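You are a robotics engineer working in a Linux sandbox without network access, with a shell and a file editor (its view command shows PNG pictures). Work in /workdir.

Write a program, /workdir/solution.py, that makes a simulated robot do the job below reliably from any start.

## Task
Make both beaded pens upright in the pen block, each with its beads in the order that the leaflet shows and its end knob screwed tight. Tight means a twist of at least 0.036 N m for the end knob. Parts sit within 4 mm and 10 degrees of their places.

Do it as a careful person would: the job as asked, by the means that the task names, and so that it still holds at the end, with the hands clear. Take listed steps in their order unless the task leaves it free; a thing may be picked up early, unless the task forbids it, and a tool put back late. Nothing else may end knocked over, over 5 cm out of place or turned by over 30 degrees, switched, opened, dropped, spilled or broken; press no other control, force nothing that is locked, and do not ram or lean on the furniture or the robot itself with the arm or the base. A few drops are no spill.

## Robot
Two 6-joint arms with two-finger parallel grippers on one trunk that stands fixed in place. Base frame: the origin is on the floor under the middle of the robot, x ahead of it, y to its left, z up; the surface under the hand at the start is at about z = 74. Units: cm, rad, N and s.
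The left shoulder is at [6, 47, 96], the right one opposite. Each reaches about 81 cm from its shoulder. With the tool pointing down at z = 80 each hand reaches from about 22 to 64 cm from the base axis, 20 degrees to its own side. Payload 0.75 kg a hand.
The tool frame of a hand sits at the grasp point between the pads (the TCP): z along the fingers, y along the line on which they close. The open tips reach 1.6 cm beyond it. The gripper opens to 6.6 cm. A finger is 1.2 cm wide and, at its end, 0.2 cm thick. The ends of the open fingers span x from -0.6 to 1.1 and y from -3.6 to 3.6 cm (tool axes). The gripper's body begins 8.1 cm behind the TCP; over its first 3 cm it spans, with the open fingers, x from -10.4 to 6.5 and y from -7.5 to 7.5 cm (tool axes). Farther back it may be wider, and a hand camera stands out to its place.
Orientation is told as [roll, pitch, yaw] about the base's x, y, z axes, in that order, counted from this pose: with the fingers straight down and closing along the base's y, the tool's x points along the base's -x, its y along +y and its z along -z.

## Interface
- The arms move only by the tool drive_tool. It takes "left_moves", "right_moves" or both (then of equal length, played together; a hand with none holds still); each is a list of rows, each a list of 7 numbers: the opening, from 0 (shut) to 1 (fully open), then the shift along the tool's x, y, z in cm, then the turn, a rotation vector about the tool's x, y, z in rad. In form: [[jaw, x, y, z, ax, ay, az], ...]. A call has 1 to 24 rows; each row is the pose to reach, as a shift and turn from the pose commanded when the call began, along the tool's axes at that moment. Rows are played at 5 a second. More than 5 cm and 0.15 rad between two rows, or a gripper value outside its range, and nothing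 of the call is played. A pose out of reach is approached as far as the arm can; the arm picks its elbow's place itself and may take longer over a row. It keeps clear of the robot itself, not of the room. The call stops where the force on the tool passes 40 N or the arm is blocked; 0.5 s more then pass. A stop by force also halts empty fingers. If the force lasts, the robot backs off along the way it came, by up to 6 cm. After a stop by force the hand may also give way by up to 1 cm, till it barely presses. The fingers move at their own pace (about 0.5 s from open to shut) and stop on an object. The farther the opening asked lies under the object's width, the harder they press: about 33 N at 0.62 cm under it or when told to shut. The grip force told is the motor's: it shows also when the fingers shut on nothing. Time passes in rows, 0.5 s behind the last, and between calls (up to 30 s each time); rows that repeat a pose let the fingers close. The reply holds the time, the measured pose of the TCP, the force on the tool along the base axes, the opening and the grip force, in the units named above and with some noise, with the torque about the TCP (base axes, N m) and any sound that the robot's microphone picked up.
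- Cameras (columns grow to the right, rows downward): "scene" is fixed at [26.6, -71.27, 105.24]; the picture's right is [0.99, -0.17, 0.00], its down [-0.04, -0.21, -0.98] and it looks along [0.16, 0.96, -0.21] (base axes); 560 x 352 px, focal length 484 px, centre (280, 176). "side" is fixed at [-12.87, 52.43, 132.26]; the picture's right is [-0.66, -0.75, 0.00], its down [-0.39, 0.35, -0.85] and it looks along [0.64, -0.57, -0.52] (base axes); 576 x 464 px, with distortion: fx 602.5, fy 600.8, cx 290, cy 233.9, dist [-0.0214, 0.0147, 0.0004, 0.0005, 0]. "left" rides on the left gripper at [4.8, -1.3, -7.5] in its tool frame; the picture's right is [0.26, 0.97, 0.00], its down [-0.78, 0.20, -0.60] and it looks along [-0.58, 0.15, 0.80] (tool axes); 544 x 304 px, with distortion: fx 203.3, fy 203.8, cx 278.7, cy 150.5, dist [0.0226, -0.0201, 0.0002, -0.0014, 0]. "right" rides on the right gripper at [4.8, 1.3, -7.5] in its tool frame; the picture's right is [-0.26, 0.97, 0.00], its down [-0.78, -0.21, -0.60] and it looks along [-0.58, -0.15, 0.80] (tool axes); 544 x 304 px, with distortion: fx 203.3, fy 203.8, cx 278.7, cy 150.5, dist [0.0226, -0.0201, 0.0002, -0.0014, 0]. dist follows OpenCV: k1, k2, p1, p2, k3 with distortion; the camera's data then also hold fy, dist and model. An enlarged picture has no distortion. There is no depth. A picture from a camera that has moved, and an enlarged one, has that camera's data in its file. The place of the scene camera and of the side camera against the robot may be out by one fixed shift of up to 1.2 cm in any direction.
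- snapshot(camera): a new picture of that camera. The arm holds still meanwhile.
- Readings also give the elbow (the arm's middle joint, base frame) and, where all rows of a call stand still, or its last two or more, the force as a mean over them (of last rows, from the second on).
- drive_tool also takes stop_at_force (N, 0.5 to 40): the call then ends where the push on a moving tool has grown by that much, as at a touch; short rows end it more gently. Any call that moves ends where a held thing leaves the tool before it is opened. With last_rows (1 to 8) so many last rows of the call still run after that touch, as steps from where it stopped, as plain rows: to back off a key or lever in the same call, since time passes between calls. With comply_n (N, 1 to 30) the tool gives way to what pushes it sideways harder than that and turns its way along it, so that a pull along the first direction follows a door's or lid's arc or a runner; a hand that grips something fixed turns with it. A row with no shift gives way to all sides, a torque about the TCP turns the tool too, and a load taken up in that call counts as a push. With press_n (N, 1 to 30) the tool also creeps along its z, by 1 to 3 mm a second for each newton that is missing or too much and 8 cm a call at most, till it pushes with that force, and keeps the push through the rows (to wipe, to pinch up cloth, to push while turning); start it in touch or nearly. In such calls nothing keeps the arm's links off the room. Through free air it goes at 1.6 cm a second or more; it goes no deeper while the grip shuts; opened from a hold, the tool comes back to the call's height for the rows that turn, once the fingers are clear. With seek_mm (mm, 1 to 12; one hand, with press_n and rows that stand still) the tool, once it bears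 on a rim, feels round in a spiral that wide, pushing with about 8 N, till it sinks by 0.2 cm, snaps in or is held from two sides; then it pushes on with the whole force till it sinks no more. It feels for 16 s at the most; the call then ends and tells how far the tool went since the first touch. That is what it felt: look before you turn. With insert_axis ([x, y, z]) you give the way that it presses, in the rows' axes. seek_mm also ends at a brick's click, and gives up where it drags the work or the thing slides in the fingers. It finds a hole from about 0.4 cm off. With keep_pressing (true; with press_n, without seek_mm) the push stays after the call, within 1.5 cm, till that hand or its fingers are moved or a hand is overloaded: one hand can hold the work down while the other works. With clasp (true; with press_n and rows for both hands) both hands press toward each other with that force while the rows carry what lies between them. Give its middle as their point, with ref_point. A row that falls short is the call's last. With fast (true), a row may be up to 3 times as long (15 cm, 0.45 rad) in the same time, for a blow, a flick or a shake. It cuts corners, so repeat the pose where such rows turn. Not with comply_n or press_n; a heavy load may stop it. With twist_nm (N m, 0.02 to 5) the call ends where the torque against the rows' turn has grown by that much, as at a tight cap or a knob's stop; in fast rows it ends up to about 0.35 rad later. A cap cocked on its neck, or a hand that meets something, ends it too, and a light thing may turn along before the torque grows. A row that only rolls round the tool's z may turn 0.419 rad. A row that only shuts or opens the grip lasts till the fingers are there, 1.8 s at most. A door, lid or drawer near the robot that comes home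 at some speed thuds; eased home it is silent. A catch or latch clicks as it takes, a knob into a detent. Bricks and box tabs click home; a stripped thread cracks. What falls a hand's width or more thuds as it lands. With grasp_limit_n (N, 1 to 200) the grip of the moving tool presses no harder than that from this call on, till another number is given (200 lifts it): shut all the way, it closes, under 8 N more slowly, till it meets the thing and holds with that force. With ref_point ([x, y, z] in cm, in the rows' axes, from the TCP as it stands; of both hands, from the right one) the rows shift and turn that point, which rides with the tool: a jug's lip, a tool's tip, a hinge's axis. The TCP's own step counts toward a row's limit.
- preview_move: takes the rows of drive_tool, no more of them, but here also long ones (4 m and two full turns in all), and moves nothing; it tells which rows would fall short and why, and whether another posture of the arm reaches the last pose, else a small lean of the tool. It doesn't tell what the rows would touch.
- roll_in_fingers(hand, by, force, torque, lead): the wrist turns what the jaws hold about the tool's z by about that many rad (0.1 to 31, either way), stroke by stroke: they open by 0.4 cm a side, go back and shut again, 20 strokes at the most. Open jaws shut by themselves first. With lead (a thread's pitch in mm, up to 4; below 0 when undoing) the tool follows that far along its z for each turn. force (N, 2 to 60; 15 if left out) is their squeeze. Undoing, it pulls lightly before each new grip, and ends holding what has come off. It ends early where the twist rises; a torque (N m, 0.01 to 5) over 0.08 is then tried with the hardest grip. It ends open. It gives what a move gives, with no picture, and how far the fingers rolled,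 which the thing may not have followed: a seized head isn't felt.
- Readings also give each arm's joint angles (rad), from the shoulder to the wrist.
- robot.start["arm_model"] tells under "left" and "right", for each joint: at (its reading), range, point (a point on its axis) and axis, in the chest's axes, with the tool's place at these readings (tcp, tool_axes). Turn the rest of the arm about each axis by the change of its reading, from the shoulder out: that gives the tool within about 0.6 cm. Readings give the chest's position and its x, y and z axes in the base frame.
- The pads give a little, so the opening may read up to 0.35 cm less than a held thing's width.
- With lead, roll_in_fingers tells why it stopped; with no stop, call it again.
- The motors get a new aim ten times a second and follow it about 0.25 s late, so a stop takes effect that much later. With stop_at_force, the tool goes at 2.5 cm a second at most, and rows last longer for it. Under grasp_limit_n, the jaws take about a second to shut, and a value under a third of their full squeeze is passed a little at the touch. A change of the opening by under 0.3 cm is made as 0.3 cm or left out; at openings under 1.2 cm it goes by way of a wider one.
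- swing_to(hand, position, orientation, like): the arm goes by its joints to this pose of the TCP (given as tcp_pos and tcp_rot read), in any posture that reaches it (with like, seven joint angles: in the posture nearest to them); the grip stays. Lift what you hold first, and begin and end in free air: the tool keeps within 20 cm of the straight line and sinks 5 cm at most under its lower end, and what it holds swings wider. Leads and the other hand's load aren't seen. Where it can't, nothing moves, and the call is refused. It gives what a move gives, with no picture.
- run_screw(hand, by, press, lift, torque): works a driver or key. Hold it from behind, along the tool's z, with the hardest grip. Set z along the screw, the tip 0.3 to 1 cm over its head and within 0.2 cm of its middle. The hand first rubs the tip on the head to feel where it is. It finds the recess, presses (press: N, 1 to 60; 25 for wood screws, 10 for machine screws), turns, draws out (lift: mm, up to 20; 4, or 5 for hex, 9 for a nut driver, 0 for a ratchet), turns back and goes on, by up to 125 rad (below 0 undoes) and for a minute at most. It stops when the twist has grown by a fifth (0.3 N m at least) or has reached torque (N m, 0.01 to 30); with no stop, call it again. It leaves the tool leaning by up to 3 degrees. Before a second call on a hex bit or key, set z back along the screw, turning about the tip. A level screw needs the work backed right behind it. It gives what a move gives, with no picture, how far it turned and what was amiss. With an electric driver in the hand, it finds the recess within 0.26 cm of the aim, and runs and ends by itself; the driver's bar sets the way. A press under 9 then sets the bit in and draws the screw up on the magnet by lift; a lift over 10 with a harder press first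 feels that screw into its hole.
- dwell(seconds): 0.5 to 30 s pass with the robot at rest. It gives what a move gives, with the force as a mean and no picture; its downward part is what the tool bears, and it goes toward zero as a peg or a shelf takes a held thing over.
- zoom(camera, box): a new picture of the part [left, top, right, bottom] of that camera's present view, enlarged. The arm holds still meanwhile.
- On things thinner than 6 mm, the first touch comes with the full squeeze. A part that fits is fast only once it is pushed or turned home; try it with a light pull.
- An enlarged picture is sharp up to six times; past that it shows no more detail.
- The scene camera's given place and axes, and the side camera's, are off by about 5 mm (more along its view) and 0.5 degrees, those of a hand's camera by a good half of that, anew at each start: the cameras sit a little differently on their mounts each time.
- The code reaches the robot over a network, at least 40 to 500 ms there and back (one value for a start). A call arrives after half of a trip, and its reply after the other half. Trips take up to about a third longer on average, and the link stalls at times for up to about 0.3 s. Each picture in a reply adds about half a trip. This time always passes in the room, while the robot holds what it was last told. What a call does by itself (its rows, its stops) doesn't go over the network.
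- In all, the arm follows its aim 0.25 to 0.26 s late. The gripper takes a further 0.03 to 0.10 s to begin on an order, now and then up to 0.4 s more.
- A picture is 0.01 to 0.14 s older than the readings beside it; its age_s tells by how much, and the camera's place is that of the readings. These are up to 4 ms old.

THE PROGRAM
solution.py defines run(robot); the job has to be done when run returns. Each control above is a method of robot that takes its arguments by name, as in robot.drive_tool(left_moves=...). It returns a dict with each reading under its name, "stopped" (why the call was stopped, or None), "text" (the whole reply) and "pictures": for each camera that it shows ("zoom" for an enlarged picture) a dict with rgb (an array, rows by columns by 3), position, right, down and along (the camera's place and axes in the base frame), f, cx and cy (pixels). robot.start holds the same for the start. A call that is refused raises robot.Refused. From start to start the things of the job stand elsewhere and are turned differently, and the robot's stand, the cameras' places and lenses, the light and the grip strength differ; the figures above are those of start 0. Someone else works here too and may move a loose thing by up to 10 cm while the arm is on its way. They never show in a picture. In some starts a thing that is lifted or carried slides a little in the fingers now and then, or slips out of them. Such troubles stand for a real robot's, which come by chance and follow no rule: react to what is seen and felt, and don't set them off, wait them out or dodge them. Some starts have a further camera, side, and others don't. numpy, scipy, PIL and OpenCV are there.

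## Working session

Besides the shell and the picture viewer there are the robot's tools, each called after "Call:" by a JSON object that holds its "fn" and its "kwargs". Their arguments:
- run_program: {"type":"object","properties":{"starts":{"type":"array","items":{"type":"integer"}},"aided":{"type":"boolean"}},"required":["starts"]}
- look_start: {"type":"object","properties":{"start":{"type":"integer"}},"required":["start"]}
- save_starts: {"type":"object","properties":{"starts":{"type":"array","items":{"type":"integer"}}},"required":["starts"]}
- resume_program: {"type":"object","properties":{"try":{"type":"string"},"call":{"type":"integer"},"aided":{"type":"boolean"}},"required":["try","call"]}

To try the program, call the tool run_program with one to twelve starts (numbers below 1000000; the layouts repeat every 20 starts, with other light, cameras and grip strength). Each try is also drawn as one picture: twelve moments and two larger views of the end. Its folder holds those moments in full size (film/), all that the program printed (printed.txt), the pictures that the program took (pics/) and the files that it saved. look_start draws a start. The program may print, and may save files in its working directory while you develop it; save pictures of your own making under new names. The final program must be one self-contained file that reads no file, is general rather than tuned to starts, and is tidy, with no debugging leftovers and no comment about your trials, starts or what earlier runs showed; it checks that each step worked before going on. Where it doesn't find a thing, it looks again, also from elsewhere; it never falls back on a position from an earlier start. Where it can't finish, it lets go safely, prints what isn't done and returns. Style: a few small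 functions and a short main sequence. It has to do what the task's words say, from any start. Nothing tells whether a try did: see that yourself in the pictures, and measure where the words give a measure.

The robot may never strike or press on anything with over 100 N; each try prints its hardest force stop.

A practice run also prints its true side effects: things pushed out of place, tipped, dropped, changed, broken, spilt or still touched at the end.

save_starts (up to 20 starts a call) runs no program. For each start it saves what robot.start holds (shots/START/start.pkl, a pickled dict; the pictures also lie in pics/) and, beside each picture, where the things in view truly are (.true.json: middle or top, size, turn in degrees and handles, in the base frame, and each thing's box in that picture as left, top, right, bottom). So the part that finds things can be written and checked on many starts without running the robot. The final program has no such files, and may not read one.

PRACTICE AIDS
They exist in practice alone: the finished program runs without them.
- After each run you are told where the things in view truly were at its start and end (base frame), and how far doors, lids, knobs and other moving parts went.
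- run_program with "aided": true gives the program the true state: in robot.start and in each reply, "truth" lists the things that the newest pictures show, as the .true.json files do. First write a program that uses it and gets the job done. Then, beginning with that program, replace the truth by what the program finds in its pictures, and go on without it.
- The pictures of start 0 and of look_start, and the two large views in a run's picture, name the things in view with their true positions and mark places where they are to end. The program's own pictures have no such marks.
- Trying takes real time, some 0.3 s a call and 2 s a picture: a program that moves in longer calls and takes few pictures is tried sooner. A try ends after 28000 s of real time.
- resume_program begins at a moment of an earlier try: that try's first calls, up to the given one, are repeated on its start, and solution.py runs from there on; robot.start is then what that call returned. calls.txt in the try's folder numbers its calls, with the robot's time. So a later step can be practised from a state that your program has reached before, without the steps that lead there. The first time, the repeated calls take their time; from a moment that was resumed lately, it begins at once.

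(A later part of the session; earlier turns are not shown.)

```bash
cd /workdir; grep -v -E "^(left_|chest|right_(elbow|moment))" runs/004_start3/printed.txt | cut -c1-400; cat runs/004_start3/calls.txt; ls runs/004_start3/pics; python3 - <<'E'
from PIL import Image
import glob
d='runs/004_start3/pics/'
fs=[f for f in sorted(glob.glob(d+'*.png')) if '000' not in f]
print(fs)
W=Image.new('RGB',(1632,912))
for j,f in enumerate(fs[:4]):
    W.paste(Image.open(f).resize((816,456),Image.LANCZOS),((j%2)*816,(j//2)*456))
W.save('v/a.png')
E
```

```text
['Refused', 'start']
0.7912166118621826 dict_keys(['stopped', 'text', 'time', 'left_tcp_pos', 'left_tcp_rot', 'left_ft_force', 'left_moment', 'left_width', 'left_grip_force', 'left_joint angles', 'left_elbow', 'right_tcp_pos', 'right_tcp_rot', 'right_ft_force', 'right_moment', 'right_width', 'right_grip_force', 'right_joint angles', 'right_elbow', "right joints allow a turn about the tool's z of", 'chest position', 'c
time: 1.1
right_tcp_pos: [28.12, -6.06, 100.39]
right_tcp_rot: [-0.023, 0.014, 0.003]
right_ft_force: [5.6, 10.2, 3.5]
right_width: 6.6
right_grip_force: 0.0
right_joint angles: [1.075, 0.396, 0.0, 1.21, 0.002, 1.564, 1.07]
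right joints allow a turn about the tool's z of: [1.92, -4.014]
[{'name': 'pen block', 'centre': [55.8, 15.2, 75.9], 'size': [14.0, 6.6, 3.8], 'yaw': -89.0, 'tilt': 0, 'foot_top_z': [74.0, 77.8]}, {'name': 'round bead', 'centre': [31.7, -6.4, 74.7], 'size': [1.7, 1.7, 1.4], 'yaw': -152.0, 'tilt': 0, 'foot_top_z': [74.0, 75.4]}]
1.269068956375122 []
time: 3.0
right_tcp_pos: [28.11, -6.07, 100.35]
right_tcp_rot: [-0.023, 0.014, 0.003]
right_ft_force: [4.1, 7.8, 2.8]
right_mean force: [4.2, 8.38, 2.03]
right_width: 6.6
right_grip_force: 0.0
right_joint angles: [1.075, 0.396, 0.0, 1.211, 0.002, 1.562, 1.07]
1.1519091129302979 dict_keys(['stopped', 'text', 'taken', 'truth', 'pictures']) ['right']
taken
0.5620167255401611 dict_keys(['stopped', 'text', 'right hand would fall short', 'truth', 'pictures'])
right hand would fall short: row 1, 2 (row 1: the arm is stretched; short by 14.7 cm and 0.0 rad; no clear posture reaches the last pose from here)
1.1826887130737305 dict_keys(['stopped', 'text', 'time', 'left_tcp_pos', 'left_tcp_rot', 'left_ft_force', 'left_moment', 'left_width', 'left_grip_force', 'left_joint angles', 'left_elbow', 'right_tcp_pos', 'right_tcp_rot', 'right_ft_force', 'right_moment', 'right_width', 'right_grip_force', 'right_joint angles', 'right_elbow', 'chest position', 'chest axes', 'truth', 'pictures'])
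time: 5.4
right_tcp_pos: [34.94, -12.05, 89.83]
right_tcp_rot: [-0.005, 0.005, -0.003]
right_ft_force: [1.1, 1.8, 3.9]
right_width: 6.6
right_grip_force: 0.0
right_joint angles: [0.88, 0.421, 0.0, 1.532, 0.0, 1.197, 0.881]
1.2677116394042969 dict_keys(['stopped', 'text', '3.87 times; it has an f, cx and cy of its own', 'truth', 'pictures'])
3.87 times; it has an f, cx and cy of its own
{'position': array([ 30.11, -10.78,  97.15]), 'right': array([ 0.2577,  0.9662, -0.0056]), 'down': array([ 0.7776, -0.2041,  0.5947]), 'along': array([ 0.5734, -0.1576, -0.8039]), 'f': 787.4, 'cx': 304.9, 'cy': 501.5, 'age_s': 0.035, 'rgb': (307, 544, 3)}
1.314012050628662 dict_keys(['stopped', 'text', 'time', 'left_tcp_pos', 'left_tcp_rot', 'left_ft_force', 'left_mean force', 'left_moment', 'left_width', 'left_grip_force', 'left_joint angles', 'left_elbow', 'right_tcp_pos', 'right_tcp_rot', 'right_ft_force', 'right_mean force', 'right_moment', 'right_width', 'right_grip_force', 'right_joint angles', 'right_elbow', "right joints allow a turn about 
time: 7.5
right_tcp_pos: [34.88, -12.08, 89.7]
right_tcp_rot: [-0.005, 0.007, -0.001]
right_ft_force: [0.2, 0.4, 1.6]
right_mean force: [0.22, 0.71, 3.61]
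right_width: 0.0
right_grip_force: 25.8
right_joint angles: [0.88, 0.421, 0.0, 1.536, 0.003, 1.194, 0.878]
right joints allow a turn about the tool's z of: [2.094, -3.84]
1 1.1 s drive_tool
2 3.0 s dwell
3 3.4 s snapshot
4 3.9 s preview_move
5 5.4 s swing_to
6 5.8 s zoom
7 7.5 s drive_tool
8 7.9 s zoom
9 8.5 s snapshot
000_left.json
000_left.png
000_right.json
000_right.png
000_scene.json
000_scene.png
000_side.json
000_side.png
003_right.json
003_right.png
007_zoom.json
007_zoom.png
009_zoom.json
009_zoom.png
010_right.json
010_right.png
['runs/004_start3/pics/003_right.png', 'runs/004_start3/pics/007_zoom.png', 'runs/004_start3/pics/009_zoom.png', 'runs/004_start3/pics/010_right.png']
```

View /workdir/v/a.png

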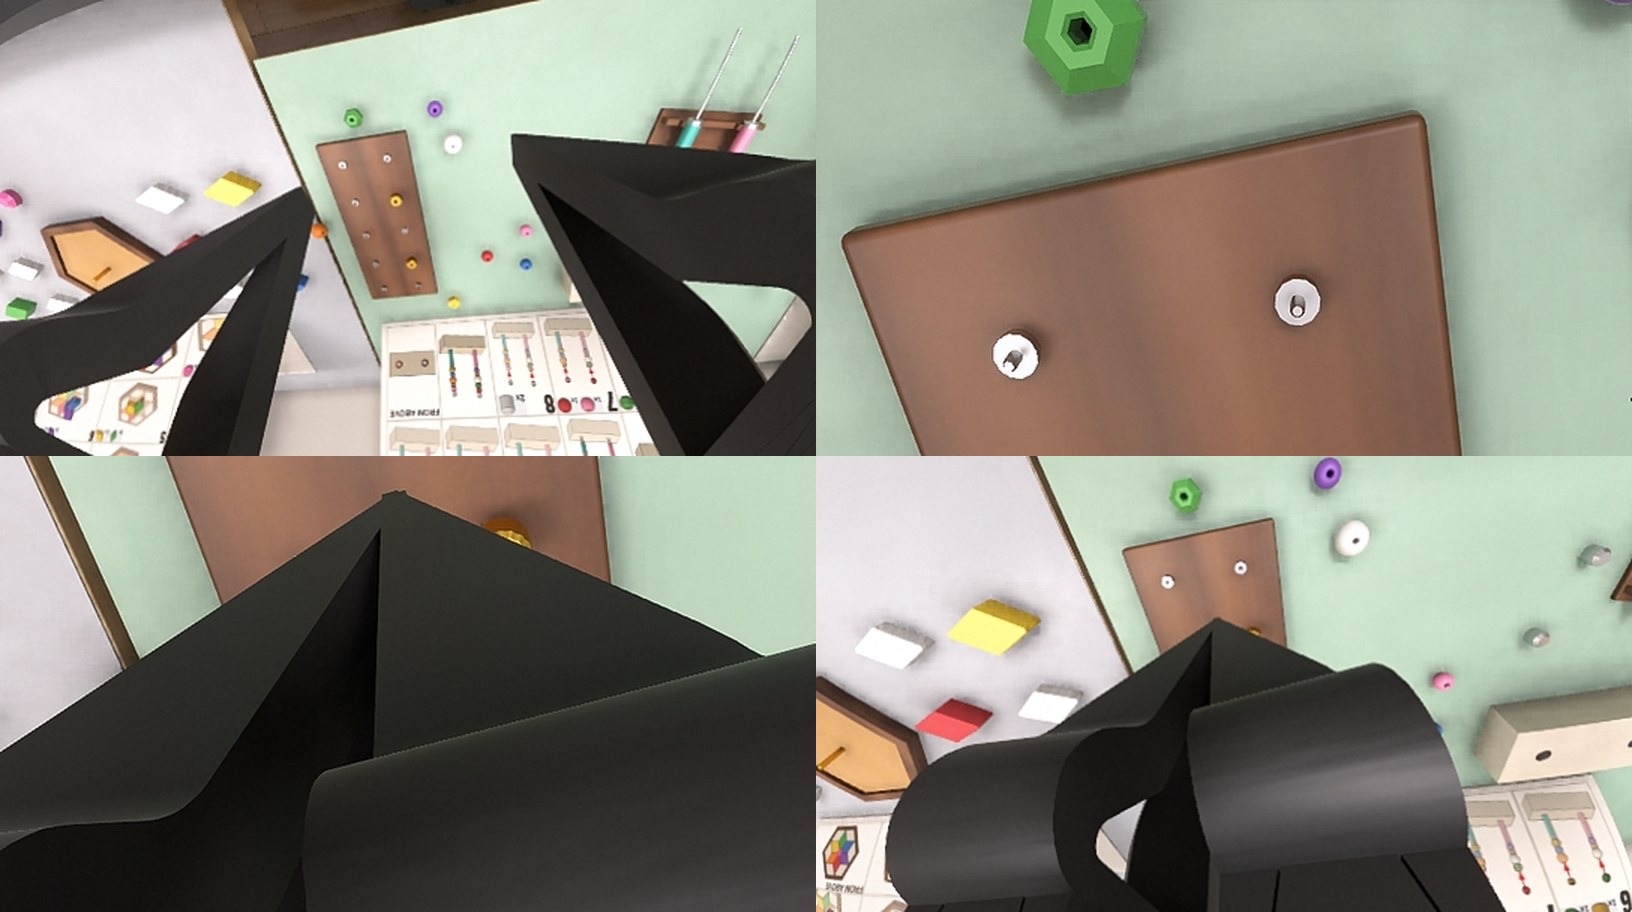

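View /workdir/runs/003_start3/pics/000_scene.png

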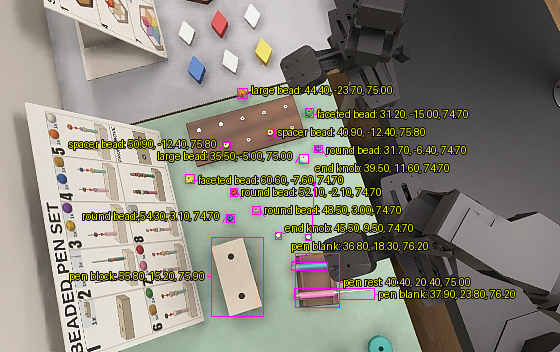

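```bash
cd /workdir; mkdir -p dev
cat > dev/lib0.py <<'E'
import numpy as np, time, pickle, cv2
from scipy.spatial.transform import Rotation as Rot
DOWN=np.diag([-1.,1.,-1.])
def rv(v): return Rot.from_rotvec(v).as_matrix()
def lg(R): return Rot.from_matrix(R).as_rotvec()
def pose_of(r,h):
    return np.array(r[h+'_tcp_pos'],float), Rot.from_euler('xyz',r[h+'_tcp_rot']).as_matrix()@DOWN
def ori(yaw=0,tilt=0,spin=0):
    """fingers lean by tilt toward azimuth yaw; spin about the tool z"""
    return rv([0,0,yaw])@rv([0,-tilt,0])@DOWN@rv([0,0,spin])
class Arm:
    def __init__(s,robot,h):
        s.robot,s.h=robot,h; s.r=robot.start; s.cp,s.cR=pose_of(s.r,h); s.jaw=1.0
    def pose(s): return pose_of(s.r,s.h)
    def go(s,p,R=None,step=4.0,rstep=0.13,hold=0,**kw):
        R=s.cR if R is None else R
        d=s.cR.T@(np.array(p,float)-s.cp); w=lg(s.cR.T@R)
        n=int(max(1,np.ceil(np.linalg.norm(d)/step),np.ceil(np.linalg.norm(w)/rstep)))
        if n+hold>24:
            s.go(s.cp+s.cR@d/2,s.cR@rv(w/2),step,rstep,**kw); return s.go(p,R,step,rstep,hold,**kw)
        rows=[[s.jaw,*map(float,d*k/n),*map(float,w*k/n)] for k in list(range(1,n+1))+[n]*hold]
        s.r=s.robot.drive_tool(**{s.h+'_moves':rows},**kw)
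        s.cp,s.cR=np.array(p,float),R
        if s.r['stopped']: print('stopped',s.r['stopped'])
        return s.r
E
cat > dev/mk.sh <<'E'
#!/bin/bash
cat "$@" > /workdir/solution.py
E
chmod +x dev/mk.sh
cat > dev/e1.py <<'E'
def run(robot):
    rng=np.random.default_rng(0); log=[]
    A={h:Arm(robot,h) for h in('left','right')}
    t0=time.time()
    for h,sg in(('right',-1),('left',1)):
        a=A[h]; o=A['left' if h=='right' else 'right']
        o.go([25,-sg*35,105],ori())
        for i in range(36):
            for _ in range(200):
                p=np.array([rng.uniform(28,52),sg*rng.uniform(-8,25)-(5 if sg>0 else 0),rng.uniform(88,102)])
                az=np.arctan2(p[1]-sg*47,p[0]-6)
                R=rv([0,0,az*rng.uniform(0,1.1)])@ori(0,rng.uniform(-.1,.7),rng.uniform(-.7,.7))
                wr=p-20*R[:,2]
                cam=p+R@[4.8,0,-7.5]; al=R@[-.58,0,.8]; hit=cam+al*(cam[2]-74)/-al[2]
                if np.linalg.norm(wr-[6,sg*47,96])<57 and al[2]<-0.3 and hit[0]<85 and (p+R@[-10.4,0,-8])[0]<56: break
            r=a.go(p,R,hold=2)
            s=robot.snapshot(camera=h)
            log.append(dict(h=h,cp=p,cR=R,r={k:v for k,v in r.items() if k not in('truth','pictures')},pic=s['pictures'][h],truth=s['truth']))
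    print(time.time()-t0)
    pickle.dump(dict(log=log,start=robot.start),open('log.pkl','wb'))
E
dev/mk.sh dev/lib0.py dev/e1.py
```

```text
(no output)
```

Call:
{"fn": "run_program", "kwargs": {"starts": [1,6,12], "aided": true}}

```text
start 1: the program ran to its end; ended at 236 s after 146 calls; force stops 0; side effects: none; picture: runs/005_start1/film.png
truly, at the start (base frame, cm): pen block middle [49.6, -1.6, 75.9], turned -84.0 degrees; round bead middle [41.9, -14.0, 74.8], turned 128.0 degrees; spacer bead middle [40.9, -17.4, 75.8], turned -90.0 degrees; large bead middle [62.0, -18.5, 75.0], turned -34.0 degrees; faceted bead middle [58.2, -4.6, 74.7], turned 36.0 degrees; round bead middle [28.5, -23.0, 74.7], turned -114.0 degrees; pen blank middle [42.1, 21.0, 76.2], turned -84.0 degrees; faceted bead middle [57.6, -8.7, 74.7], turned -86.0 degrees; round bead middle [35.5, -23.1, 76.0], turned 95.0 degrees; large bead middle [38.1, -7.5, 75.0], turned -3.0 degrees; spacer bead middle [50.9, -17.4, 75.8], turned -90.0 degrees; round bead middle [63.7, -25.9, 74.7], turned -79.0 degrees; pen blank middle [42.7, 15.5, 76.2], turned -84.0 degrees; end knob middle [30.8, -10.9, 74.7], turned -61.0 degrees; end knob middle [35.3, -1.7, 74.7], turned 40.0 degrees; bead board middle [45.9, -20.0, 74.9], turned -90.0 degrees
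truly, at the end (base frame, cm): pen block middle [49.6, -1.6, 75.9], turned -84.0 degrees; round bead middle [41.9, -14.0, 74.8], turned 128.0 degrees; spacer bead middle [40.9, -17.4, 75.8], turned -90.0 degrees; large bead middle [62.0, -18.5, 75.0], turned -34.0 degrees; faceted bead middle [58.2, -4.6, 74.7], turned 36.0 degrees; round bead middle [28.5, -23.0, 74.7], turned -114.0 degrees; pen blank middle [42.1, 21.0, 76.2], turned -84.0 degrees; faceted bead middle [57.6, -8.7, 74.7], turned -86.0 degrees; round bead middle [35.5, -23.1, 76.0], turned 95.0 degrees; large bead middle [38.1, -7.5, 75.0], turned -3.0 degrees; spacer bead middle [50.9, -17.4, 75.8], turned -90.0 degrees; round bead middle [63.7, -25.9, 74.7], turned -79.0 degrees; pen blank middle [42.7, 15.5, 76.2], turned -84.0 degrees; end knob middle [30.8, -10.9, 74.7], turned -61.0 degrees; end knob middle [35.3, -1.7, 74.7], turned 40.0 degrees; pen rest middle [45.5, 18.6, 75.0], turned -84.0 degrees
265.0785927772522

start 6: the program ran to its end; ended at 206 s after 146 calls; force stops 0; side effects: none; picture: runs/005_start6/film.png
truly, at the start (base frame, cm): pen block middle [58.5, -5.0, 75.9], turned -85.0 degrees; round bead middle [40.4, -12.4, 74.7], turned -130.0 degrees; spacer bead middle [38.8, -22.1, 75.8], turned -89.0 degrees; large bead middle [45.5, -14.9, 75.0], turned 1.0 degrees; faceted bead middle [47.7, -4.7, 74.7], turned 26.0 degrees; round bead middle [52.1, -30.7, 74.8], turned 174.0 degrees; pen blank middle [53.9, 15.4, 76.2], turned -95.0 degrees; faceted bead middle [37.4, -32.3, 74.7], turned -162.0 degrees; round bead middle [49.0, -12.0, 74.7], turned -18.0 degrees; large bead middle [39.5, -4.6, 75.0], turned -32.0 degrees; spacer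 bead middle [48.8, -22.0, 75.8], turned -89.0 degrees; round bead middle [53.6, -26.9, 76.1], turned -94.0 degrees; pen blank middle [53.4, 9.8, 76.2], turned -95.0 degrees; end knob middle [36.1, 4.9, 74.7], turned 135.0 degrees; end knob middle [43.8, -1.4, 74.7], turned -147.0 degrees; bead board middle [43.8, -24.6, 74.9], turned -89.0 degrees
truly, at the end (base frame, cm): pen block middle [58.5, -5.0, 75.9], turned -85.0 degrees; round bead middle [40.4, -12.4, 74.7], turned -130.0 degrees; spacer bead middle [38.8, -22.1, 75.8], turned -89.0 degrees; large bead middle [45.5, -14.9, 75.0], turned 1.0 degrees; faceted bead middle [47.7, -4.7, 74.7], turned 26.0 degrees; round bead middle [52.1, -30.7, 74.8], turned 174.0 degrees; pen blank middle [53.9, 15.4, 76.2], turned -95.0 degrees; faceted bead middle [37.4, -32.3, 74.7], turned -162.0 degrees; round bead middle [49.0, -12.0, 74.7], turned -18.0 degrees; large bead middle [39.5, -4.6, 75.0], turned -32.0 degrees; spacer bead middle [48.8, -22.0, 75.8], turned -89.0 degrees; round bead middle [53.6, -26.9, 76.1], turned -94.0 degrees; pen blank middle [53.4, 9.8, 76.2], turned -95.0 degrees; end knob middle [36.1, 4.9, 74.7], turned 135.0 degrees; end knob middle [43.8, -1.4, 74.7], turned -147.0 degrees; yarn peg middle [53.6, 26.7, 79.2], turned -90.0 degrees
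244.36288976669312

start 12: the program ran to its end; ended at 196 s after 146 calls; force stops 0; side effects: none; picture: runs/005_start12/film.png
truly, at the start (base frame, cm): pen block middle [47.8, -3.3, 75.9], turned 83.0 degrees; round bead middle [37.3, -6.7, 74.8], turned 4.0 degrees; spacer bead middle [40.9, -17.4, 75.8], turned -90.0 degrees; large bead middle [60.0, -14.6, 75.0], turned -64.0 degrees; faceted bead middle [39.7, -26.3, 74.7], turned 38.0 degrees; round bead middle [57.7, -9.0, 74.7], turned -28.0 degrees; pen blank middle [45.4, 17.2, 76.2], turned -92.0 degrees; faceted bead middle [57.8, -3.2, 74.7], turned 165.0 degrees; round bead middle [33.3, -0.7, 74.7], turned -46.0 degrees; large bead middle [49.9, -13.6, 75.0], turned -80.0 degrees; spacer bead middle [50.9, -17.4, 75.8], turned -90.0 degrees; round bead middle [55.9, -27.3, 74.7], turned 17.0 degrees; pen blank middle [45.3, 11.6, 76.2], turned -92.0 degrees; end knob middle [28.7, 18.5, 74.7], turned 62.0 degrees; end knob middle [39.7, -11.4, 74.7], turned 87.0 degrees; bead board middle [45.9, -20.0, 74.9], turned -90.0 degrees
truly, at the end (base frame, cm): pen block middle [47.8, -3.3, 75.9], turned 83.0 degrees; round bead middle [37.3, -6.7, 74.8], turned 4.0 degrees; spacer bead middle [40.9, -17.4, 75.8], turned -90.0 degrees; large bead middle [60.0, -14.6, 75.0], turned -64.0 degrees; faceted bead middle [39.7, -26.3, 74.7], turned 38.0 degrees; round bead middle [57.7, -9.0, 74.7], turned -28.0 degrees; pen blank middle [45.4, 17.2, 76.2], turned -92.0 degrees; faceted bead middle [57.8, -3.2, 74.7], turned 165.0 degrees; round bead middle [33.3, -0.7, 74.7], turned -46.0 degrees; large bead middle [49.9, -13.6, 75.0], turned -80.0 degrees; spacer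 bead middle [50.9, -17.4, 75.8], turned -90.0 degrees; round bead middle [55.9, -27.3, 74.7], turned 17.0 degrees; pen blank middle [45.3, 11.6, 76.2], turned -92.0 degrees; end knob middle [28.7, 18.5, 74.7], turned 62.0 degrees; end knob middle [39.7, -11.4, 74.7], turned 87.0 degrees; pen rest middle [48.5, 14.3, 75.0], turned -92.0 degrees
232.5801637172699
```

```bash
cd /workdir; ls runs
```

```text
002_start1
003_start3
004_start3
005_start1
005_start12
005_start6
```

```bash
cd /workdir; cat > dev/an1.py <<'E'
import sys,pickle,numpy as np,cv2
sys.path.insert(0,'dev')
from lib0 import *
from scipy.optimize import least_squares
np.set_printoptions(precision=2,suppress=True,linewidth=200)
def camR(p):
    R=np.array([p['right'],p['down'],p['along']]).T
    u,s,v=np.linalg.svd(R); return u@v
def proj(p,R,c,X):
    K=np.array([[p['f'],0,p['cx']],[0,p.get('fy',p['f']),p['cy']],[0,0,1]])
    Xc=(X-c)@R
    return cv2.projectPoints(Xc.reshape(-1,1,3),np.zeros(3),np.zeros(3),K,np.array(p.get('dist',np.zeros(5)),float))[0].reshape(-1,2)
def pnp(e):
    p=e['pic'];R0=camR(p);c0=np.array(p['position'])
    X=[];U=[]
    for t in e['truth']:
        if 'box' in t and ('bead' in t['name'] and 'board' not in t['name'] or t['name']=='end knob'):
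            b=t['box']
            if b[0]>1 and b[1]>1 and b[2]<542 and b[3]<302: X.append(t['centre']);U.append([(b[0]+b[2])/2,(b[1]+b[3])/2])
    X=np.array(X);U=np.array(U)
    if len(X)<6: return None
    f=lambda x:(proj(p,rv(x[:3])@R0,c0+x[3:],X)-U).ravel()
    s=least_squares(f,np.zeros(6),loss='soft_l1')
    return s.x,len(X),np.sqrt(np.mean(s.fun**2)),X,U
if __name__=='__main__':
    D=pickle.load(open(sys.argv[1]+'/log.pkl','rb'))
    for e in D['log'][::2]:
        h=e['h'];p,R=pose_of(e['r'],h)
        o=pnp(e)
        print(h[0],p,'track',p-e['cp'],np.degrees(lg(R@e['cR'].T)),end=' ')
        if o is None: print(); continue
        x=o[0]
        print('tool-rot',np.degrees(R.T@x[:3]),'base',np.degrees(x[:3]),'dc',x[3:],o[1],round(o[2],2))
E
python3 dev/an1.py runs/005_start1
```

```text
r [43.41 -1.12 88.76] track [ 0.12 -0.22  0.19] [-0.12  0.06 -0.18] 
r [35.28 -6.05 88.62] track [ 0.09 -0.1   0.22] [-0.17 -0.    0.12] 
r [44.44 -4.88 90.42] track [-0.08 -0.05  0.53] [ 0.62 -0.26 -0.2 ] 
r [ 30.17 -19.44  98.77] track [ 0.15  0.04 -0.25] [-0.4   0.06 -0.22] 
r [ 32.57 -22.89  92.86] track [-0.22  0.2  -0.25] [-0.01  0.16  0.08] 
r [ 37.88 -16.44  98.12] track [-0.07 -0.2   0.16] [ 0.27 -0.22 -0.47] 
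r [ 47.13 -22.55  92.  ] track [-0.12 -0.07  0.27] [ 0.42 -0.09  0.25] 
r [ 35.97  -6.36 101.68] track [-0.29 -0.16  0.16] [ 0.18 -0.42 -0.21] 
r [28.28 -4.18 89.29] track [ 0.04 -0.13  0.19] [-0.02 -0.38 -0.14] 
r [48.68 -0.24 90.04] track [ 0.02 -0.08  0.06] [-0.09 -0.05 -0.41] 
r [ 41.77 -12.05 101.69] track [-0.09 -0.18  0.22] [0.25 0.11 0.28] 
r [ 30.29 -11.12  90.18] track [ 0.06 -0.02 -0.58] [-0.69  0.37  0.01] 
r [36.5  -5.83 95.82] track [-0.2  -0.05  0.24] [0.14 0.23 0.24] 
r [ 38.05 -11.56  89.92] track [-0.12 -0.21  0.2 ] [-0.04 -0.06  0.03] 
r [ 32.64 -20.45  95.74] track [ 0.07  0.03 -0.16] [-0.36  0.3  -0.29] 
r [ 45.25 -13.26  95.61] track [ 0.05  0.06 -0.95] [-0.76  0.99  0.16] 
r [31.31 -2.66 98.25] track [ 0.03 -0.34  0.23] [ 0.04 -0.2  -0.33] 
r [40.36 -6.4  88.82] track [-0.12 -0.32  0.25] [ 0.09  0.1  -0.17] 
l [43.89 12.07 89.66] track [-0.24 -0.03  0.12] [-0.05  0.78  0.38] 
l [40.9  14.51 94.02] track [ 0.15 -0.25 -0.79] [ 0.37  0.64 -0.14] 
l [32.64  7.94 99.17] track [-0.12 -0.06  0.13] [ 0.09 -0.31 -0.22] 
l [29.62 12.66 98.75] track [ 0.    0.14 -0.75] [1.13 0.55 0.04] 
l [40.96  7.36 96.54] track [-0.14  0.15 -0.01] [-0.07 -0.14  0.22] 
l [28.27  3.18 90.53] track [-0.02  0.24 -0.03] [-0.1  -0.02  0.47] 
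l [34.85 10.91 95.32] track [ 0.11 -0.2  -0.63] [0.76 0.78 0.37] 
l [30.28  6.19 97.66] track [ 0.25 -0.01 -0.64] [0.65 0.34 0.26] 
l [30.72  9.11 88.32] track [-0.05  0.03  0.23] [-0.06  0.07 -0.5 ] 
l [31.38 11.56 96.55] track [-0.07 -0.15 -0.81] [0.39 0.5  0.11] 
l [35.44 -0.26 95.02] track [-0.15  0.31  0.1 ] [0.2  0.17 0.01] 
l [ 31.45 -10.01  98.44] track [-0.13  0.1   0.12] [ 0.25  0.17 -0.01] 
l [30.79  7.08 91.05] track [-0.2  -0.26 -0.75] [ 0.67  0.5  -0.08] 
l [33.78 12.46 98.71] track [-0.15 -0.04  0.11] [-0.14  0.14  0.23] 
l [38.65 19.84 99.33] track [ 0.11 -0.   -0.69] [0.48 0.98 0.13] 
l [37.84 15.52 93.78] track [ 0.11 -0.16 -0.36] [0.24 0.71 0.07] 
l [32.59 12.3  88.71] track [ 0.26 -0.21  0.49] [-0.57 -0.25  0.16] 
l [47.97 12.17 91.5 ] track [-0.04 -0.05  0.1 ] [-0.38  0.25  0.09] 
```

```bash
cd /workdir; python3 - <<'E'
import pickle
D=pickle.load(open('runs/005_start1/log.pkl','rb'))
e=D['log'][6]
print(e['truth'][:3]); print(D['start']['truth'][:2])
from PIL import Image
W=Image.new('RGB',(544*3,304*3))
for j,i in enumerate([0,2,6,8,12,20,38,44,50]):
    W.paste(Image.fromarray(D['log'][i]['pic']['rgb']),((j%3)*544,(j//3)*304))
W.save('v/a.png')
E
ls runs/005_start1/pics | head -20
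```

```text
[{'name': 'pen block', 'centre': [49.6, -1.6, 75.9], 'size': [14.0, 6.6, 3.8], 'yaw': -84.0, 'tilt': 0, 'foot_top_z': [74.0, 77.8]}, {'name': 'round bead', 'centre': [41.9, -14.0, 74.8], 'size': [1.7, 1.7, 1.4], 'yaw': 128.0, 'tilt': 55, 'foot_top_z': [73.5, 76.1]}, {'name': 'spacer bead', 'centre': [40.9, -17.4, 75.8], 'size': [1.5, 1.5, 1.0], 'yaw': -90.0, 'tilt': 0, 'foot_top_z': [75.3, 76.3]}]
[{'name': 'pen block', 'centre': [49.6, -1.6, 75.9], 'size': [14.0, 6.6, 3.8], 'yaw': -84.0, 'tilt': 0, 'foot_top_z': [74.0, 77.8]}, {'name': 'round bead', 'centre': [41.9, -14.0, 74.8], 'size': [1.7, 1.7, 1.4], 'yaw': 128.0, 'tilt': 55, 'foot_top_z': [73.5, 76.1]}]
000_left.json
000_left.png
000_right.json
000_right.png
000_scene.json
000_scene.png
000_side.json
000_side.png
003_right.json
003_right.png
006_right.json
006_right.png
009_right.json
009_right.png
011_right.json
011_right.png
014_right.json
014_right.png
016_right.json
016_right.png
```

View /workdir/v/a.png

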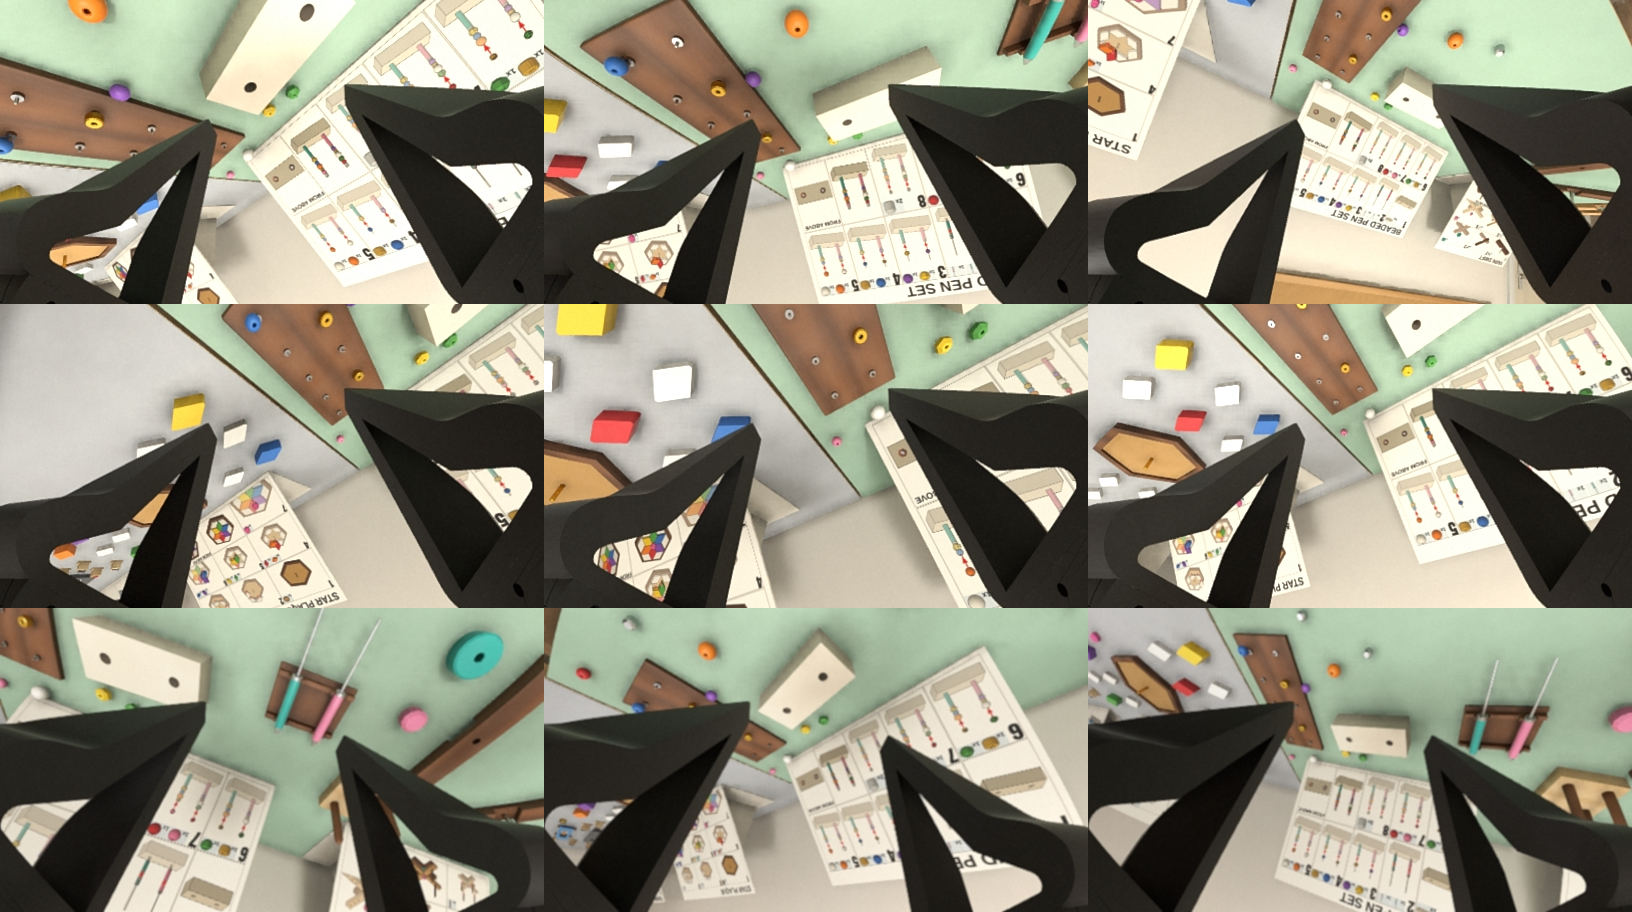

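```bash
cd /workdir; cat > dev/sfm.py <<'E'
import sys,pickle,numpy as np,cv2,time
sys.path.insert(0,'dev')
from lib0 import *
from scipy.optimize import least_squares
from scipy.sparse import lil_matrix, csr_matrix, coo_matrix, identity
from scipy.sparse.linalg import spsolve
np.set_printoptions(precision=2,suppress=True,linewidth=200)
def camR(p):
    R=np.array([p['right'],p['down'],p['along']]).T
    u,s,v=np.linalg.svd(R); return u@v
def Kd(p): return np.array([[p['f'],0,p['cx']],[0,p.get('fy',p['f']),p['cy']],[0,0,1]]),np.array(p.get('dist',np.zeros(5)),float)
def undist(p,uv):
    K,d=Kd(p); return cv2.undistortPoints((np.array(uv,float)+0.5).reshape(-1,1,2),K,d).reshape(-1,2)
def feats(p,mask):
    g=cv2.cvtColor(p['rgb'],cv2.COLOR_RGB2GRAY)
    s=cv2.SIFT_create(contrastThreshold=0.02,enable_precise_upscale=True)
    k,d=s.detectAndCompute(g,mask)
    d=np.sqrt(d/d.sum(1,keepdims=True))
    return undist(p,[a.pt for a in k]),d
def tri(cs,ds):
    A=np.zeros((3,3));b=np.zeros(3)
    for c,d in zip(cs,ds):
        M=np.eye(3)-np.outer(d,d);A+=M;b+=M@c
    return np.linalg.solve(A+1e-9*np.eye(3),b)
def ray(R,x):
    d=np.c_[x,np.ones(len(x))]@R.T; return d/np.linalg.norm(d,axis=1,keepdims=True)
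def skew(v):
    z=np.zeros(len(v));return np.stack([np.c_[z,-v[:,2],v[:,1]],np.c_[v[:,2],z,-v[:,0]],np.c_[-v[:,1],v[:,0],z]],1)
def ba(Rs,cs,X,vi,pi,xy,R0,c0,Xp,its=15,sc=1.0):
    Rs=Rs.copy();cs=cs.copy();X=X.copy();nv=len(Rs);n=len(vi)
    for it in range(its):
        D=X[pi]-cs[vi];Y=np.einsum('nji,nj->ni',Rs[vi],D);z=np.maximum(Y[:,2],1)
        r=(Y[:,:2]/z[:,None]-xy)*203;e=np.linalg.norm(r,axis=1)
        s=max(0.5,sc*0.7**it);w=1/np.sqrt(1+(e/s)**2)/0.4
        P=np.zeros((n,2,3));P[:,0,0]=P[:,1,1]=1/z;P[:,:,2]=-Y[:,:2]/z[:,None]**2;P*=203*w[:,None,None]
        JX=P@Rs[vi].transpose(0,2,1);Jw=JX@skew(D)
        J=np.concatenate([Jw,-JX,JX],2)
        cols=np.concatenate([vi[:,None]*6+np.arange(6),nv*6+pi[:,None]*3+np.arange(3)],1)
        Jm=coo_matrix((J.ravel(),(np.repeat(np.arange(2*n),9),np.repeat(cols,2,0).ravel())),shape=(2*n,nv*6+len(X)*3)).tocsr()
        g=Jm.T@(r*w[:,None]).ravel();pr=np.zeros(len(g));
        for v in range(nv):
            pr[v*6:v*6+3]=1/0.1**2;pr[v*6+3:v*6+6]=1/2.**2
            g[v*6:v*6+6]+=pr[v*6:v*6+6]*np.r_[lg(Rs[v]@R0[v].T),cs[v]-c0[v]]
        pr[nv*6:]=1e-3
        for k,Xk in Xp.items():
            sl=slice(nv*6+k*3,nv*6+k*3+3);pr[sl]=1/0.04**2;g[sl]+=pr[sl]*(X[k]-Xk)
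        from scipy.sparse import diags
        dx=-spsolve((Jm.T@Jm+diags(pr)).tocsc(),g)
        for v in range(nv): Rs[v]=rv(dx[v*6:v*6+3])@Rs[v];cs[v]+=dx[v*6+3:v*6+6]
        X+=dx[nv*6:].reshape(-1,3)
    return Rs,cs,X,e
def blobs(p,mask):
    hsv=cv2.cvtColor(cv2.GaussianBlur(p['rgb'],(0,0),0.6),cv2.COLOR_RGB2HSV)
    m=((hsv[...,1]>110)&(hsv[...,2]>90)).astype(np.uint8)
    n,l,st,ce=cv2.connectedComponentsWithStats(m);out=[]
    for i in range(1,n):
        if 15<st[i,4]<1500:
            c=cv2.findContours((l==i).astype(np.uint8),cv2.RETR_EXTERNAL,cv2.CHAIN_APPROX_NONE)[0][0]
            M=cv2.moments(c)
            if M['m00']>8 and M['m00']/cv2.contourArea(cv2.convexHull(c))>0.88 and mask[cv2.dilate((l==i).astype(np.uint8),np.ones((3,3)))>0].all() and st[i,0]>0 and st[i,1]>0:
                out.append([M['m10']/M['m00'],M['m01']/M['m00'],np.sqrt(st[i,4]/np.pi)])
    return np.array(out).reshape(-1,3)
def main(d):
    D=pickle.load(open(d+'/log.pkl','rb'));L=D['log']
    masks={}
    for h in('left','right'):
        mx=np.percentile([e['pic']['rgb'].max(2) for e in L if e['h']==h],85,axis=0)
        masks[h]=cv2.erode((mx>100).astype(np.uint8),np.ones((7,7)))
    F=[feats(e['pic'],masks[e['h']]) for e in L]
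    R0=np.array([camR(e['pic']) for e in L]);c0=np.array([e['pic']['position'] for e in L])
    Rs,cs=R0.copy(),c0.copy()
    M={}
    for i in range(len(L)):
        for j in range(i):
            S=F[i][1]@F[j][1].T;a=S.argmax(1);b=S.argmax(0);ii=np.where(b[a]==np.arange(len(a)))[0]
            s2=np.partition(S[ii],-2,axis=1)[:,-2];s1=S[ii,a[ii]]
            ok=np.sqrt(2-2*s1+1e-6)<0.75*np.sqrt(2-2*s2+1e-6);M[i,j]=(ii[ok],a[ii[ok]])
    beads={tuple(t['centre']):t for e in L for t in e['truth'] if t['name'] in('round bead','large bead','faceted bead') and t['centre'][2]<75.1}
    B=np.array(list(beads));Br=np.array([t['size'][0]/2 for t in beads.values()])
    BL=[blobs(e['pic'],masks[e['h']]) for e in L]
    for rnd,(tol,btol) in enumerate([(0.06,None),(0.006,0.1),(0.004,0.012)]):
        par={}
        def find(a):
            while par.setdefault(a,a)!=a: par[a]=par[par[a]];a=par[a]
            return a
        for (i,j),(a,b) in M.items():
            if len(a)<6: continue
            di=ray(Rs[i],F[i][0][a]);dj=ray(Rs[j],F[j][0][b]);t=cs[j]-cs[i];t/=np.linalg.norm(t)
            ok=np.abs(np.cross(di,dj)@t)<tol
            if rnd==0:
                if ok.sum()<12: continue
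                E,m=cv2.findEssentialMat(F[i][0][a[ok]],F[j][0][b[ok]],np.eye(3),cv2.RANSAC,0.99,0.004)
                if m is None or m.sum()<10: continue
                ok[np.where(ok)[0][m.ravel()==0]]=False
            for x,y in zip(a[ok],b[ok]): par[find((i,x))]=find((j,y))
        T={}
        for k in list(par): T.setdefault(find(k),[]).append(k)
        X=[];vi=[];pi=[];xy=[]
        for t in T.values():
            vs=[k[0] for k in t]
            t=[k for k in t if vs.count(k[0])==1]
            if len(t)<3 or len(t)<0.7*len(vs): continue
            ds=[ray(Rs[v],F[v][0][[k]])[0] for v,k in t];x=tri([cs[v] for v,k in t],ds)
            if not(0<x[0]<130 and abs(x[1])<120 and 60<x[2]<140): continue
            er=[np.linalg.norm((x-cs[v])/np.linalg.norm(x-cs[v])-dd) for (v,k),dd in zip(t,ds)]
            if np.median(er)>tol*1.2: continue
            for v,k in t: vi.append(v);pi.append(len(X));xy.append(F[v][0][k])
            X.append(x)
        Xp={}
        if btol:
            for k in range(len(B)):
                for v in range(len(L)):
                    if not len(BL[v]): continue
                    dd=ray(Rs[v],undist(L[v]['pic'],BL[v][:,:2]));u=B[k]-cs[v];dist=np.linalg.norm(u);er=np.linalg.norm(dd-u/dist,axis=1)
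                    j=er.argmin()
                    if er[j]<btol and 0.7<BL[v][j,2]/(203*Br[k]/dist)<1.6: vi.append(v);pi.append(len(X));xy.append(undist(L[v]['pic'],BL[v][[j],:2])[0])
                Xp[len(X)]=B[k];X.append(B[k])
        vi,pi,xy,X=map(np.array,(vi,pi,xy,X))
        Rs,cs,X,e=ba(Rs,cs,X,vi,pi,xy,R0,c0,Xp,its=16,sc=[10,10,1][rnd])
        isb=np.isin(pi,list(Xp))
        print(rnd,len(X),len(vi),'med err',np.median(e),'bead',isb.sum(),np.median(e[isb]) if isb.any() else 0,flush=True)
    cnt=np.bincount(vi[e<1],minlength=len(L))
    pickle.dump((Rs,cs,cnt,X),open(d+'/sfm.pkl','wb'))
    return L,Rs,cs,R0,c0,cnt
if __name__=='__main__':
    L,Rs,cs,R0,c0,cnt=main(sys.argv[1])
    if len(sys.argv)>2:
      for v,e in enumerate(L):
        if v%2: continue
        p,R=pose_of(e['r'],e['h']);w=lg(Rs[v]@R0[v].T)
        tcp=cs[v]+Rs[v]@R0[v].T@(p-c0[v])
        print(e['h'][0],cnt[v],'tool',np.degrees(R.T@w),'base',np.degrees(w),'dcam',cs[v]-c0[v],'dtcp',tcp-p,R.T@(tcp-p))
E
time python3 dev/sfm.py runs/005_start1 v
```

```text
0 1809 12498 med err 0.26172459051344266 bead 0 0
1 1944 13257 med err 0.2553953250493271 bead 139 0.21309341538982796
2 1981 13933 med err 0.24120327018469664 bead 124 0.18511525383295335
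r 77 tool [ 1.58 -0.29 -1.94] base [-2.28  0.59  0.88] dcam [ 0.69 -0.77  0.03] dtcp [ 0.7  -0.85  0.11] [-1.01 -0.36  0.27]
r 152 tool [ 1.69  0.44 -1.95] base [-2.32  0.48  1.1 ] dcam [ 0.79 -0.63  0.08] dtcp [ 0.78 -0.68  0.07] [-0.79 -0.63  0.22]
r 164 tool [-0.15  2.13 -1.94] base [-2.08  1.03  1.71] dcam [ 0.62 -0.26  0.1 ] dtcp [ 0.39 -0.29 -0.16] [ 0.05 -0.47  0.19]
r 189 tool [ 0.92  1.77 -1.9 ] base [-2.68  0.33  0.57] dcam [ 0.82 -0.39  0.21] dtcp [ 0.76 -0.49  0.01] [-0.06 -0.83  0.36]
r 143 tool [ 1.68  0.02 -1.97] base [-2.12  0.78  1.28] dcam [ 0.69 -0.68 -0.09] dtcp [ 0.69 -0.75 -0.05] [-0.91 -0.35  0.29]
r 174 tool [ 0.49  2.03 -1.93] base [-1.33  1.61  1.93] dcam [ 0.65 -0.42  0.13] dtcp [ 0.41 -0.43 -0.02] [-0.18 -0.57  0.02]
r 48 tool [ 1.4   1.52 -1.99] base [-1.39  1.68  1.87] dcam [ 0.52 -0.53  0.02] dtcp [ 0.39 -0.5  -0.1 ] [-0.49 -0.39  0.15]
r 182 tool [-0.05  2.21 -1.81] base [-1.92  1.25  1.71] dcam [ 0.75 -0.33  0.22] dtcp [ 0.5  -0.43  0.01] [ 0.05 -0.65  0.01]
r 74 tool [ 1.06  1.75 -1.95] base [-1.94  0.87  1.86] dcam [ 0.78 -0.44  0.12] dtcp [ 0.62 -0.49 -0.02] [-0.31 -0.73  0.03]
r 183 tool [-0.44  2.16 -1.92] base [-2.36  0.96  1.45] dcam [ 0.66 -0.24  0.09] dtcp [ 0.45 -0.29 -0.22] [ 0.15 -0.47  0.29]
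r 129 tool [ 1.66  1.01 -1.85] base [-1.81  1.38  1.42] dcam [ 0.68 -0.62  0.04] dtcp [ 0.6  -0.66 -0.04] [-0.72 -0.48  0.2 ]
r 91 tool [ 1.27  1.52 -2.  ] base [-1.88  0.85  1.91] dcam [ 0.72 -0.48  0.02] dtcp [ 0.59 -0.48 -0.11] [-0.47 -0.6   0.11]
r 165 tool [ 0.32  2.1  -1.88] base [-2.12  1.15  1.49] dcam [ 0.76 -0.36  0.21] dtcp [ 0.57 -0.45 -0.01] [-0.05 -0.71  0.12]
r 158 tool [ 0.54  2.08 -2.03] base [-1.92  1.    2.02] dcam [ 0.66 -0.38  0.06] dtcp [ 0.47 -0.31 -0.15] [-0.24 -0.5   0.17]
r 152 tool [ 0.5   2.08 -1.94] base [-2.77  0.39  0.69] dcam [ 0.76 -0.29  0.2 ] dtcp [ 0.68 -0.38 -0.08] [ 0.05 -0.71  0.33]
r 89 tool [ 1.28  1.64 -1.86] base [-1.36  1.71  1.75] dcam [ 0.6  -0.53  0.11] dtcp [ 0.44 -0.53 -0.01] [-0.46 -0.51  0.05]
r 157 tool [-0.86  2.08 -1.91] base [-2.08  0.9   1.89] dcam [ 0.75 -0.24  0.26] dtcp [ 0.47 -0.39  0.02] [ 0.3  -0.53 -0.03]
r 97 tool [ 1.26  1.42 -1.91] base [-2.65  0.21  0.44] dcam [ 0.85 -0.43  0.28] dtcp [ 0.82 -0.51  0.13] [-0.28 -0.87  0.32]
l 198 tool [ 2.51 -1.22 -5.29] base [-3.66  1.14  4.58] dcam [ 0.04 -0.16  0.02] dtcp [ 0.13 -0.06  0.07] [-0.15  0.03 -0.03]
l 110 tool [ 3.    1.41 -4.64] base [-3.51  1.3   4.31] dcam [ 0.18 -0.13  0.25] dtcp [-0.09 -0.17  0.05] [ 0.1  -0.16 -0.05]
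l 197 tool [ 3.26  1.49 -4.1 ] base [-3.26  1.98  3.89] dcam [ 0.11 -0.17  0.31] dtcp [-0.17 -0.22  0.1 ] [ 0.14 -0.25 -0.11]
l 188 tool [ 3.09  1.58 -4.53] base [-3.38  2.07  4.11] dcam [ 0.03 -0.2   0.27] dtcp [-0.25 -0.2   0.04] [ 0.22 -0.23 -0.06]
l 270 tool [ 2.43 -1.52 -5.08] base [-4.04  1.86  3.77] dcam [ 0.08 -0.06 -0.06] dtcp [ 0.19 -0.04  0.05] [-0.14  0.14  0.02]
l 80 tool [-1.16 -1.7  -6.48] base [-3.39  2.73  5.22] dcam [ 0.11 -0.18  0.11] dtcp [ 0.71 -0.19  0.5 ] [-0.18  0.86 -0.15]
l 206 tool [ 2.62 -1.23 -5.22] base [-3.49  1.79  4.49] dcam [-0.   -0.28  0.1 ] dtcp [ 0.09 -0.21  0.15] [-0.24 -0.1  -0.09]
l 270 tool [ 2.79  0.34 -5.45] base [-3.54  2.74  4.19] dcam [ 0.09 -0.31  0.33] dtcp [-0.   -0.19  0.18] [-0.12 -0.2  -0.11]
l 126 tool [ 2.4   1.81 -5.47] base [-3.5   2.15  4.7 ] dcam [ 0.11 -0.27  0.25] dtcp [-0.2  -0.12 -0.04] [ 0.2  -0.13  0.  ]
l 126 tool [ 3.4  -0.64 -4.27] base [-3.05  1.62  4.28] dcam [-0.1  -0.16  0.12] dtcp [-0.16 -0.21  0.1 ] [-0.01 -0.26 -0.1 ]
l 391 tool [ 1.91  1.71 -5.66] base [-4.04  3.14  3.52] dcam [ 0.24 -0.15  0.37] dtcp [ 0.04  0.02 -0.01] [-0.03  0.02  0.02]
l 164 tool [ 2.01 -1.48 -5.69] base [-3.56  3.68  3.52] dcam [ 0.17 -0.24  0.4 ] dtcp [ 0.37 -0.13  0.49] [-0.51  0.28 -0.24]
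l 117 tool [ 3.26 -0.83 -4.66] base [-3.    1.77  4.57] dcam [-0.1  -0.22  0.09] dtcp [-0.11 -0.24  0.09] [-0.09 -0.24 -0.09]
l 173 tool [ 2.38 -2.45 -4.15] base [-3.2   1.28  4.12] dcam [-0.2  -0.13 -0.15] dtcp [-0.07 -0.3   0.01] [-0.25 -0.18 -0.  ]
l 205 tool [ 2.89 -1.69 -4.25] base [-3.41  0.76  4.13] dcam [-0.06 -0.14 -0.1 ] dtcp [ 0.02 -0.21 -0.01] [-0.16 -0.15  0.02]
l 290 tool [ 2.11 -1.28 -5.7 ] base [-3.77  1.53  4.69] dcam [ 0.11 -0.25  0.11] dtcp [ 0.25 -0.07  0.17] [-0.29  0.09 -0.08]
l 131 tool [ 2.64 -1.64 -5.12] base [-3.13  1.36  4.92] dcam [-0.1  -0.25 -0.04] dtcp [ 0.03 -0.25  0.05] [-0.22 -0.13 -0.04]
l 212 tool [ 2.24  1.5  -5.34] base [-4.36  1.31  3.87] dcam [ 0.23 -0.07  0.09] dtcp [ 0.    0.05 -0.21] [0.08 0.06 0.19]
real	2m0.614s
user	2m0.876s
sys	0m3.642s
```

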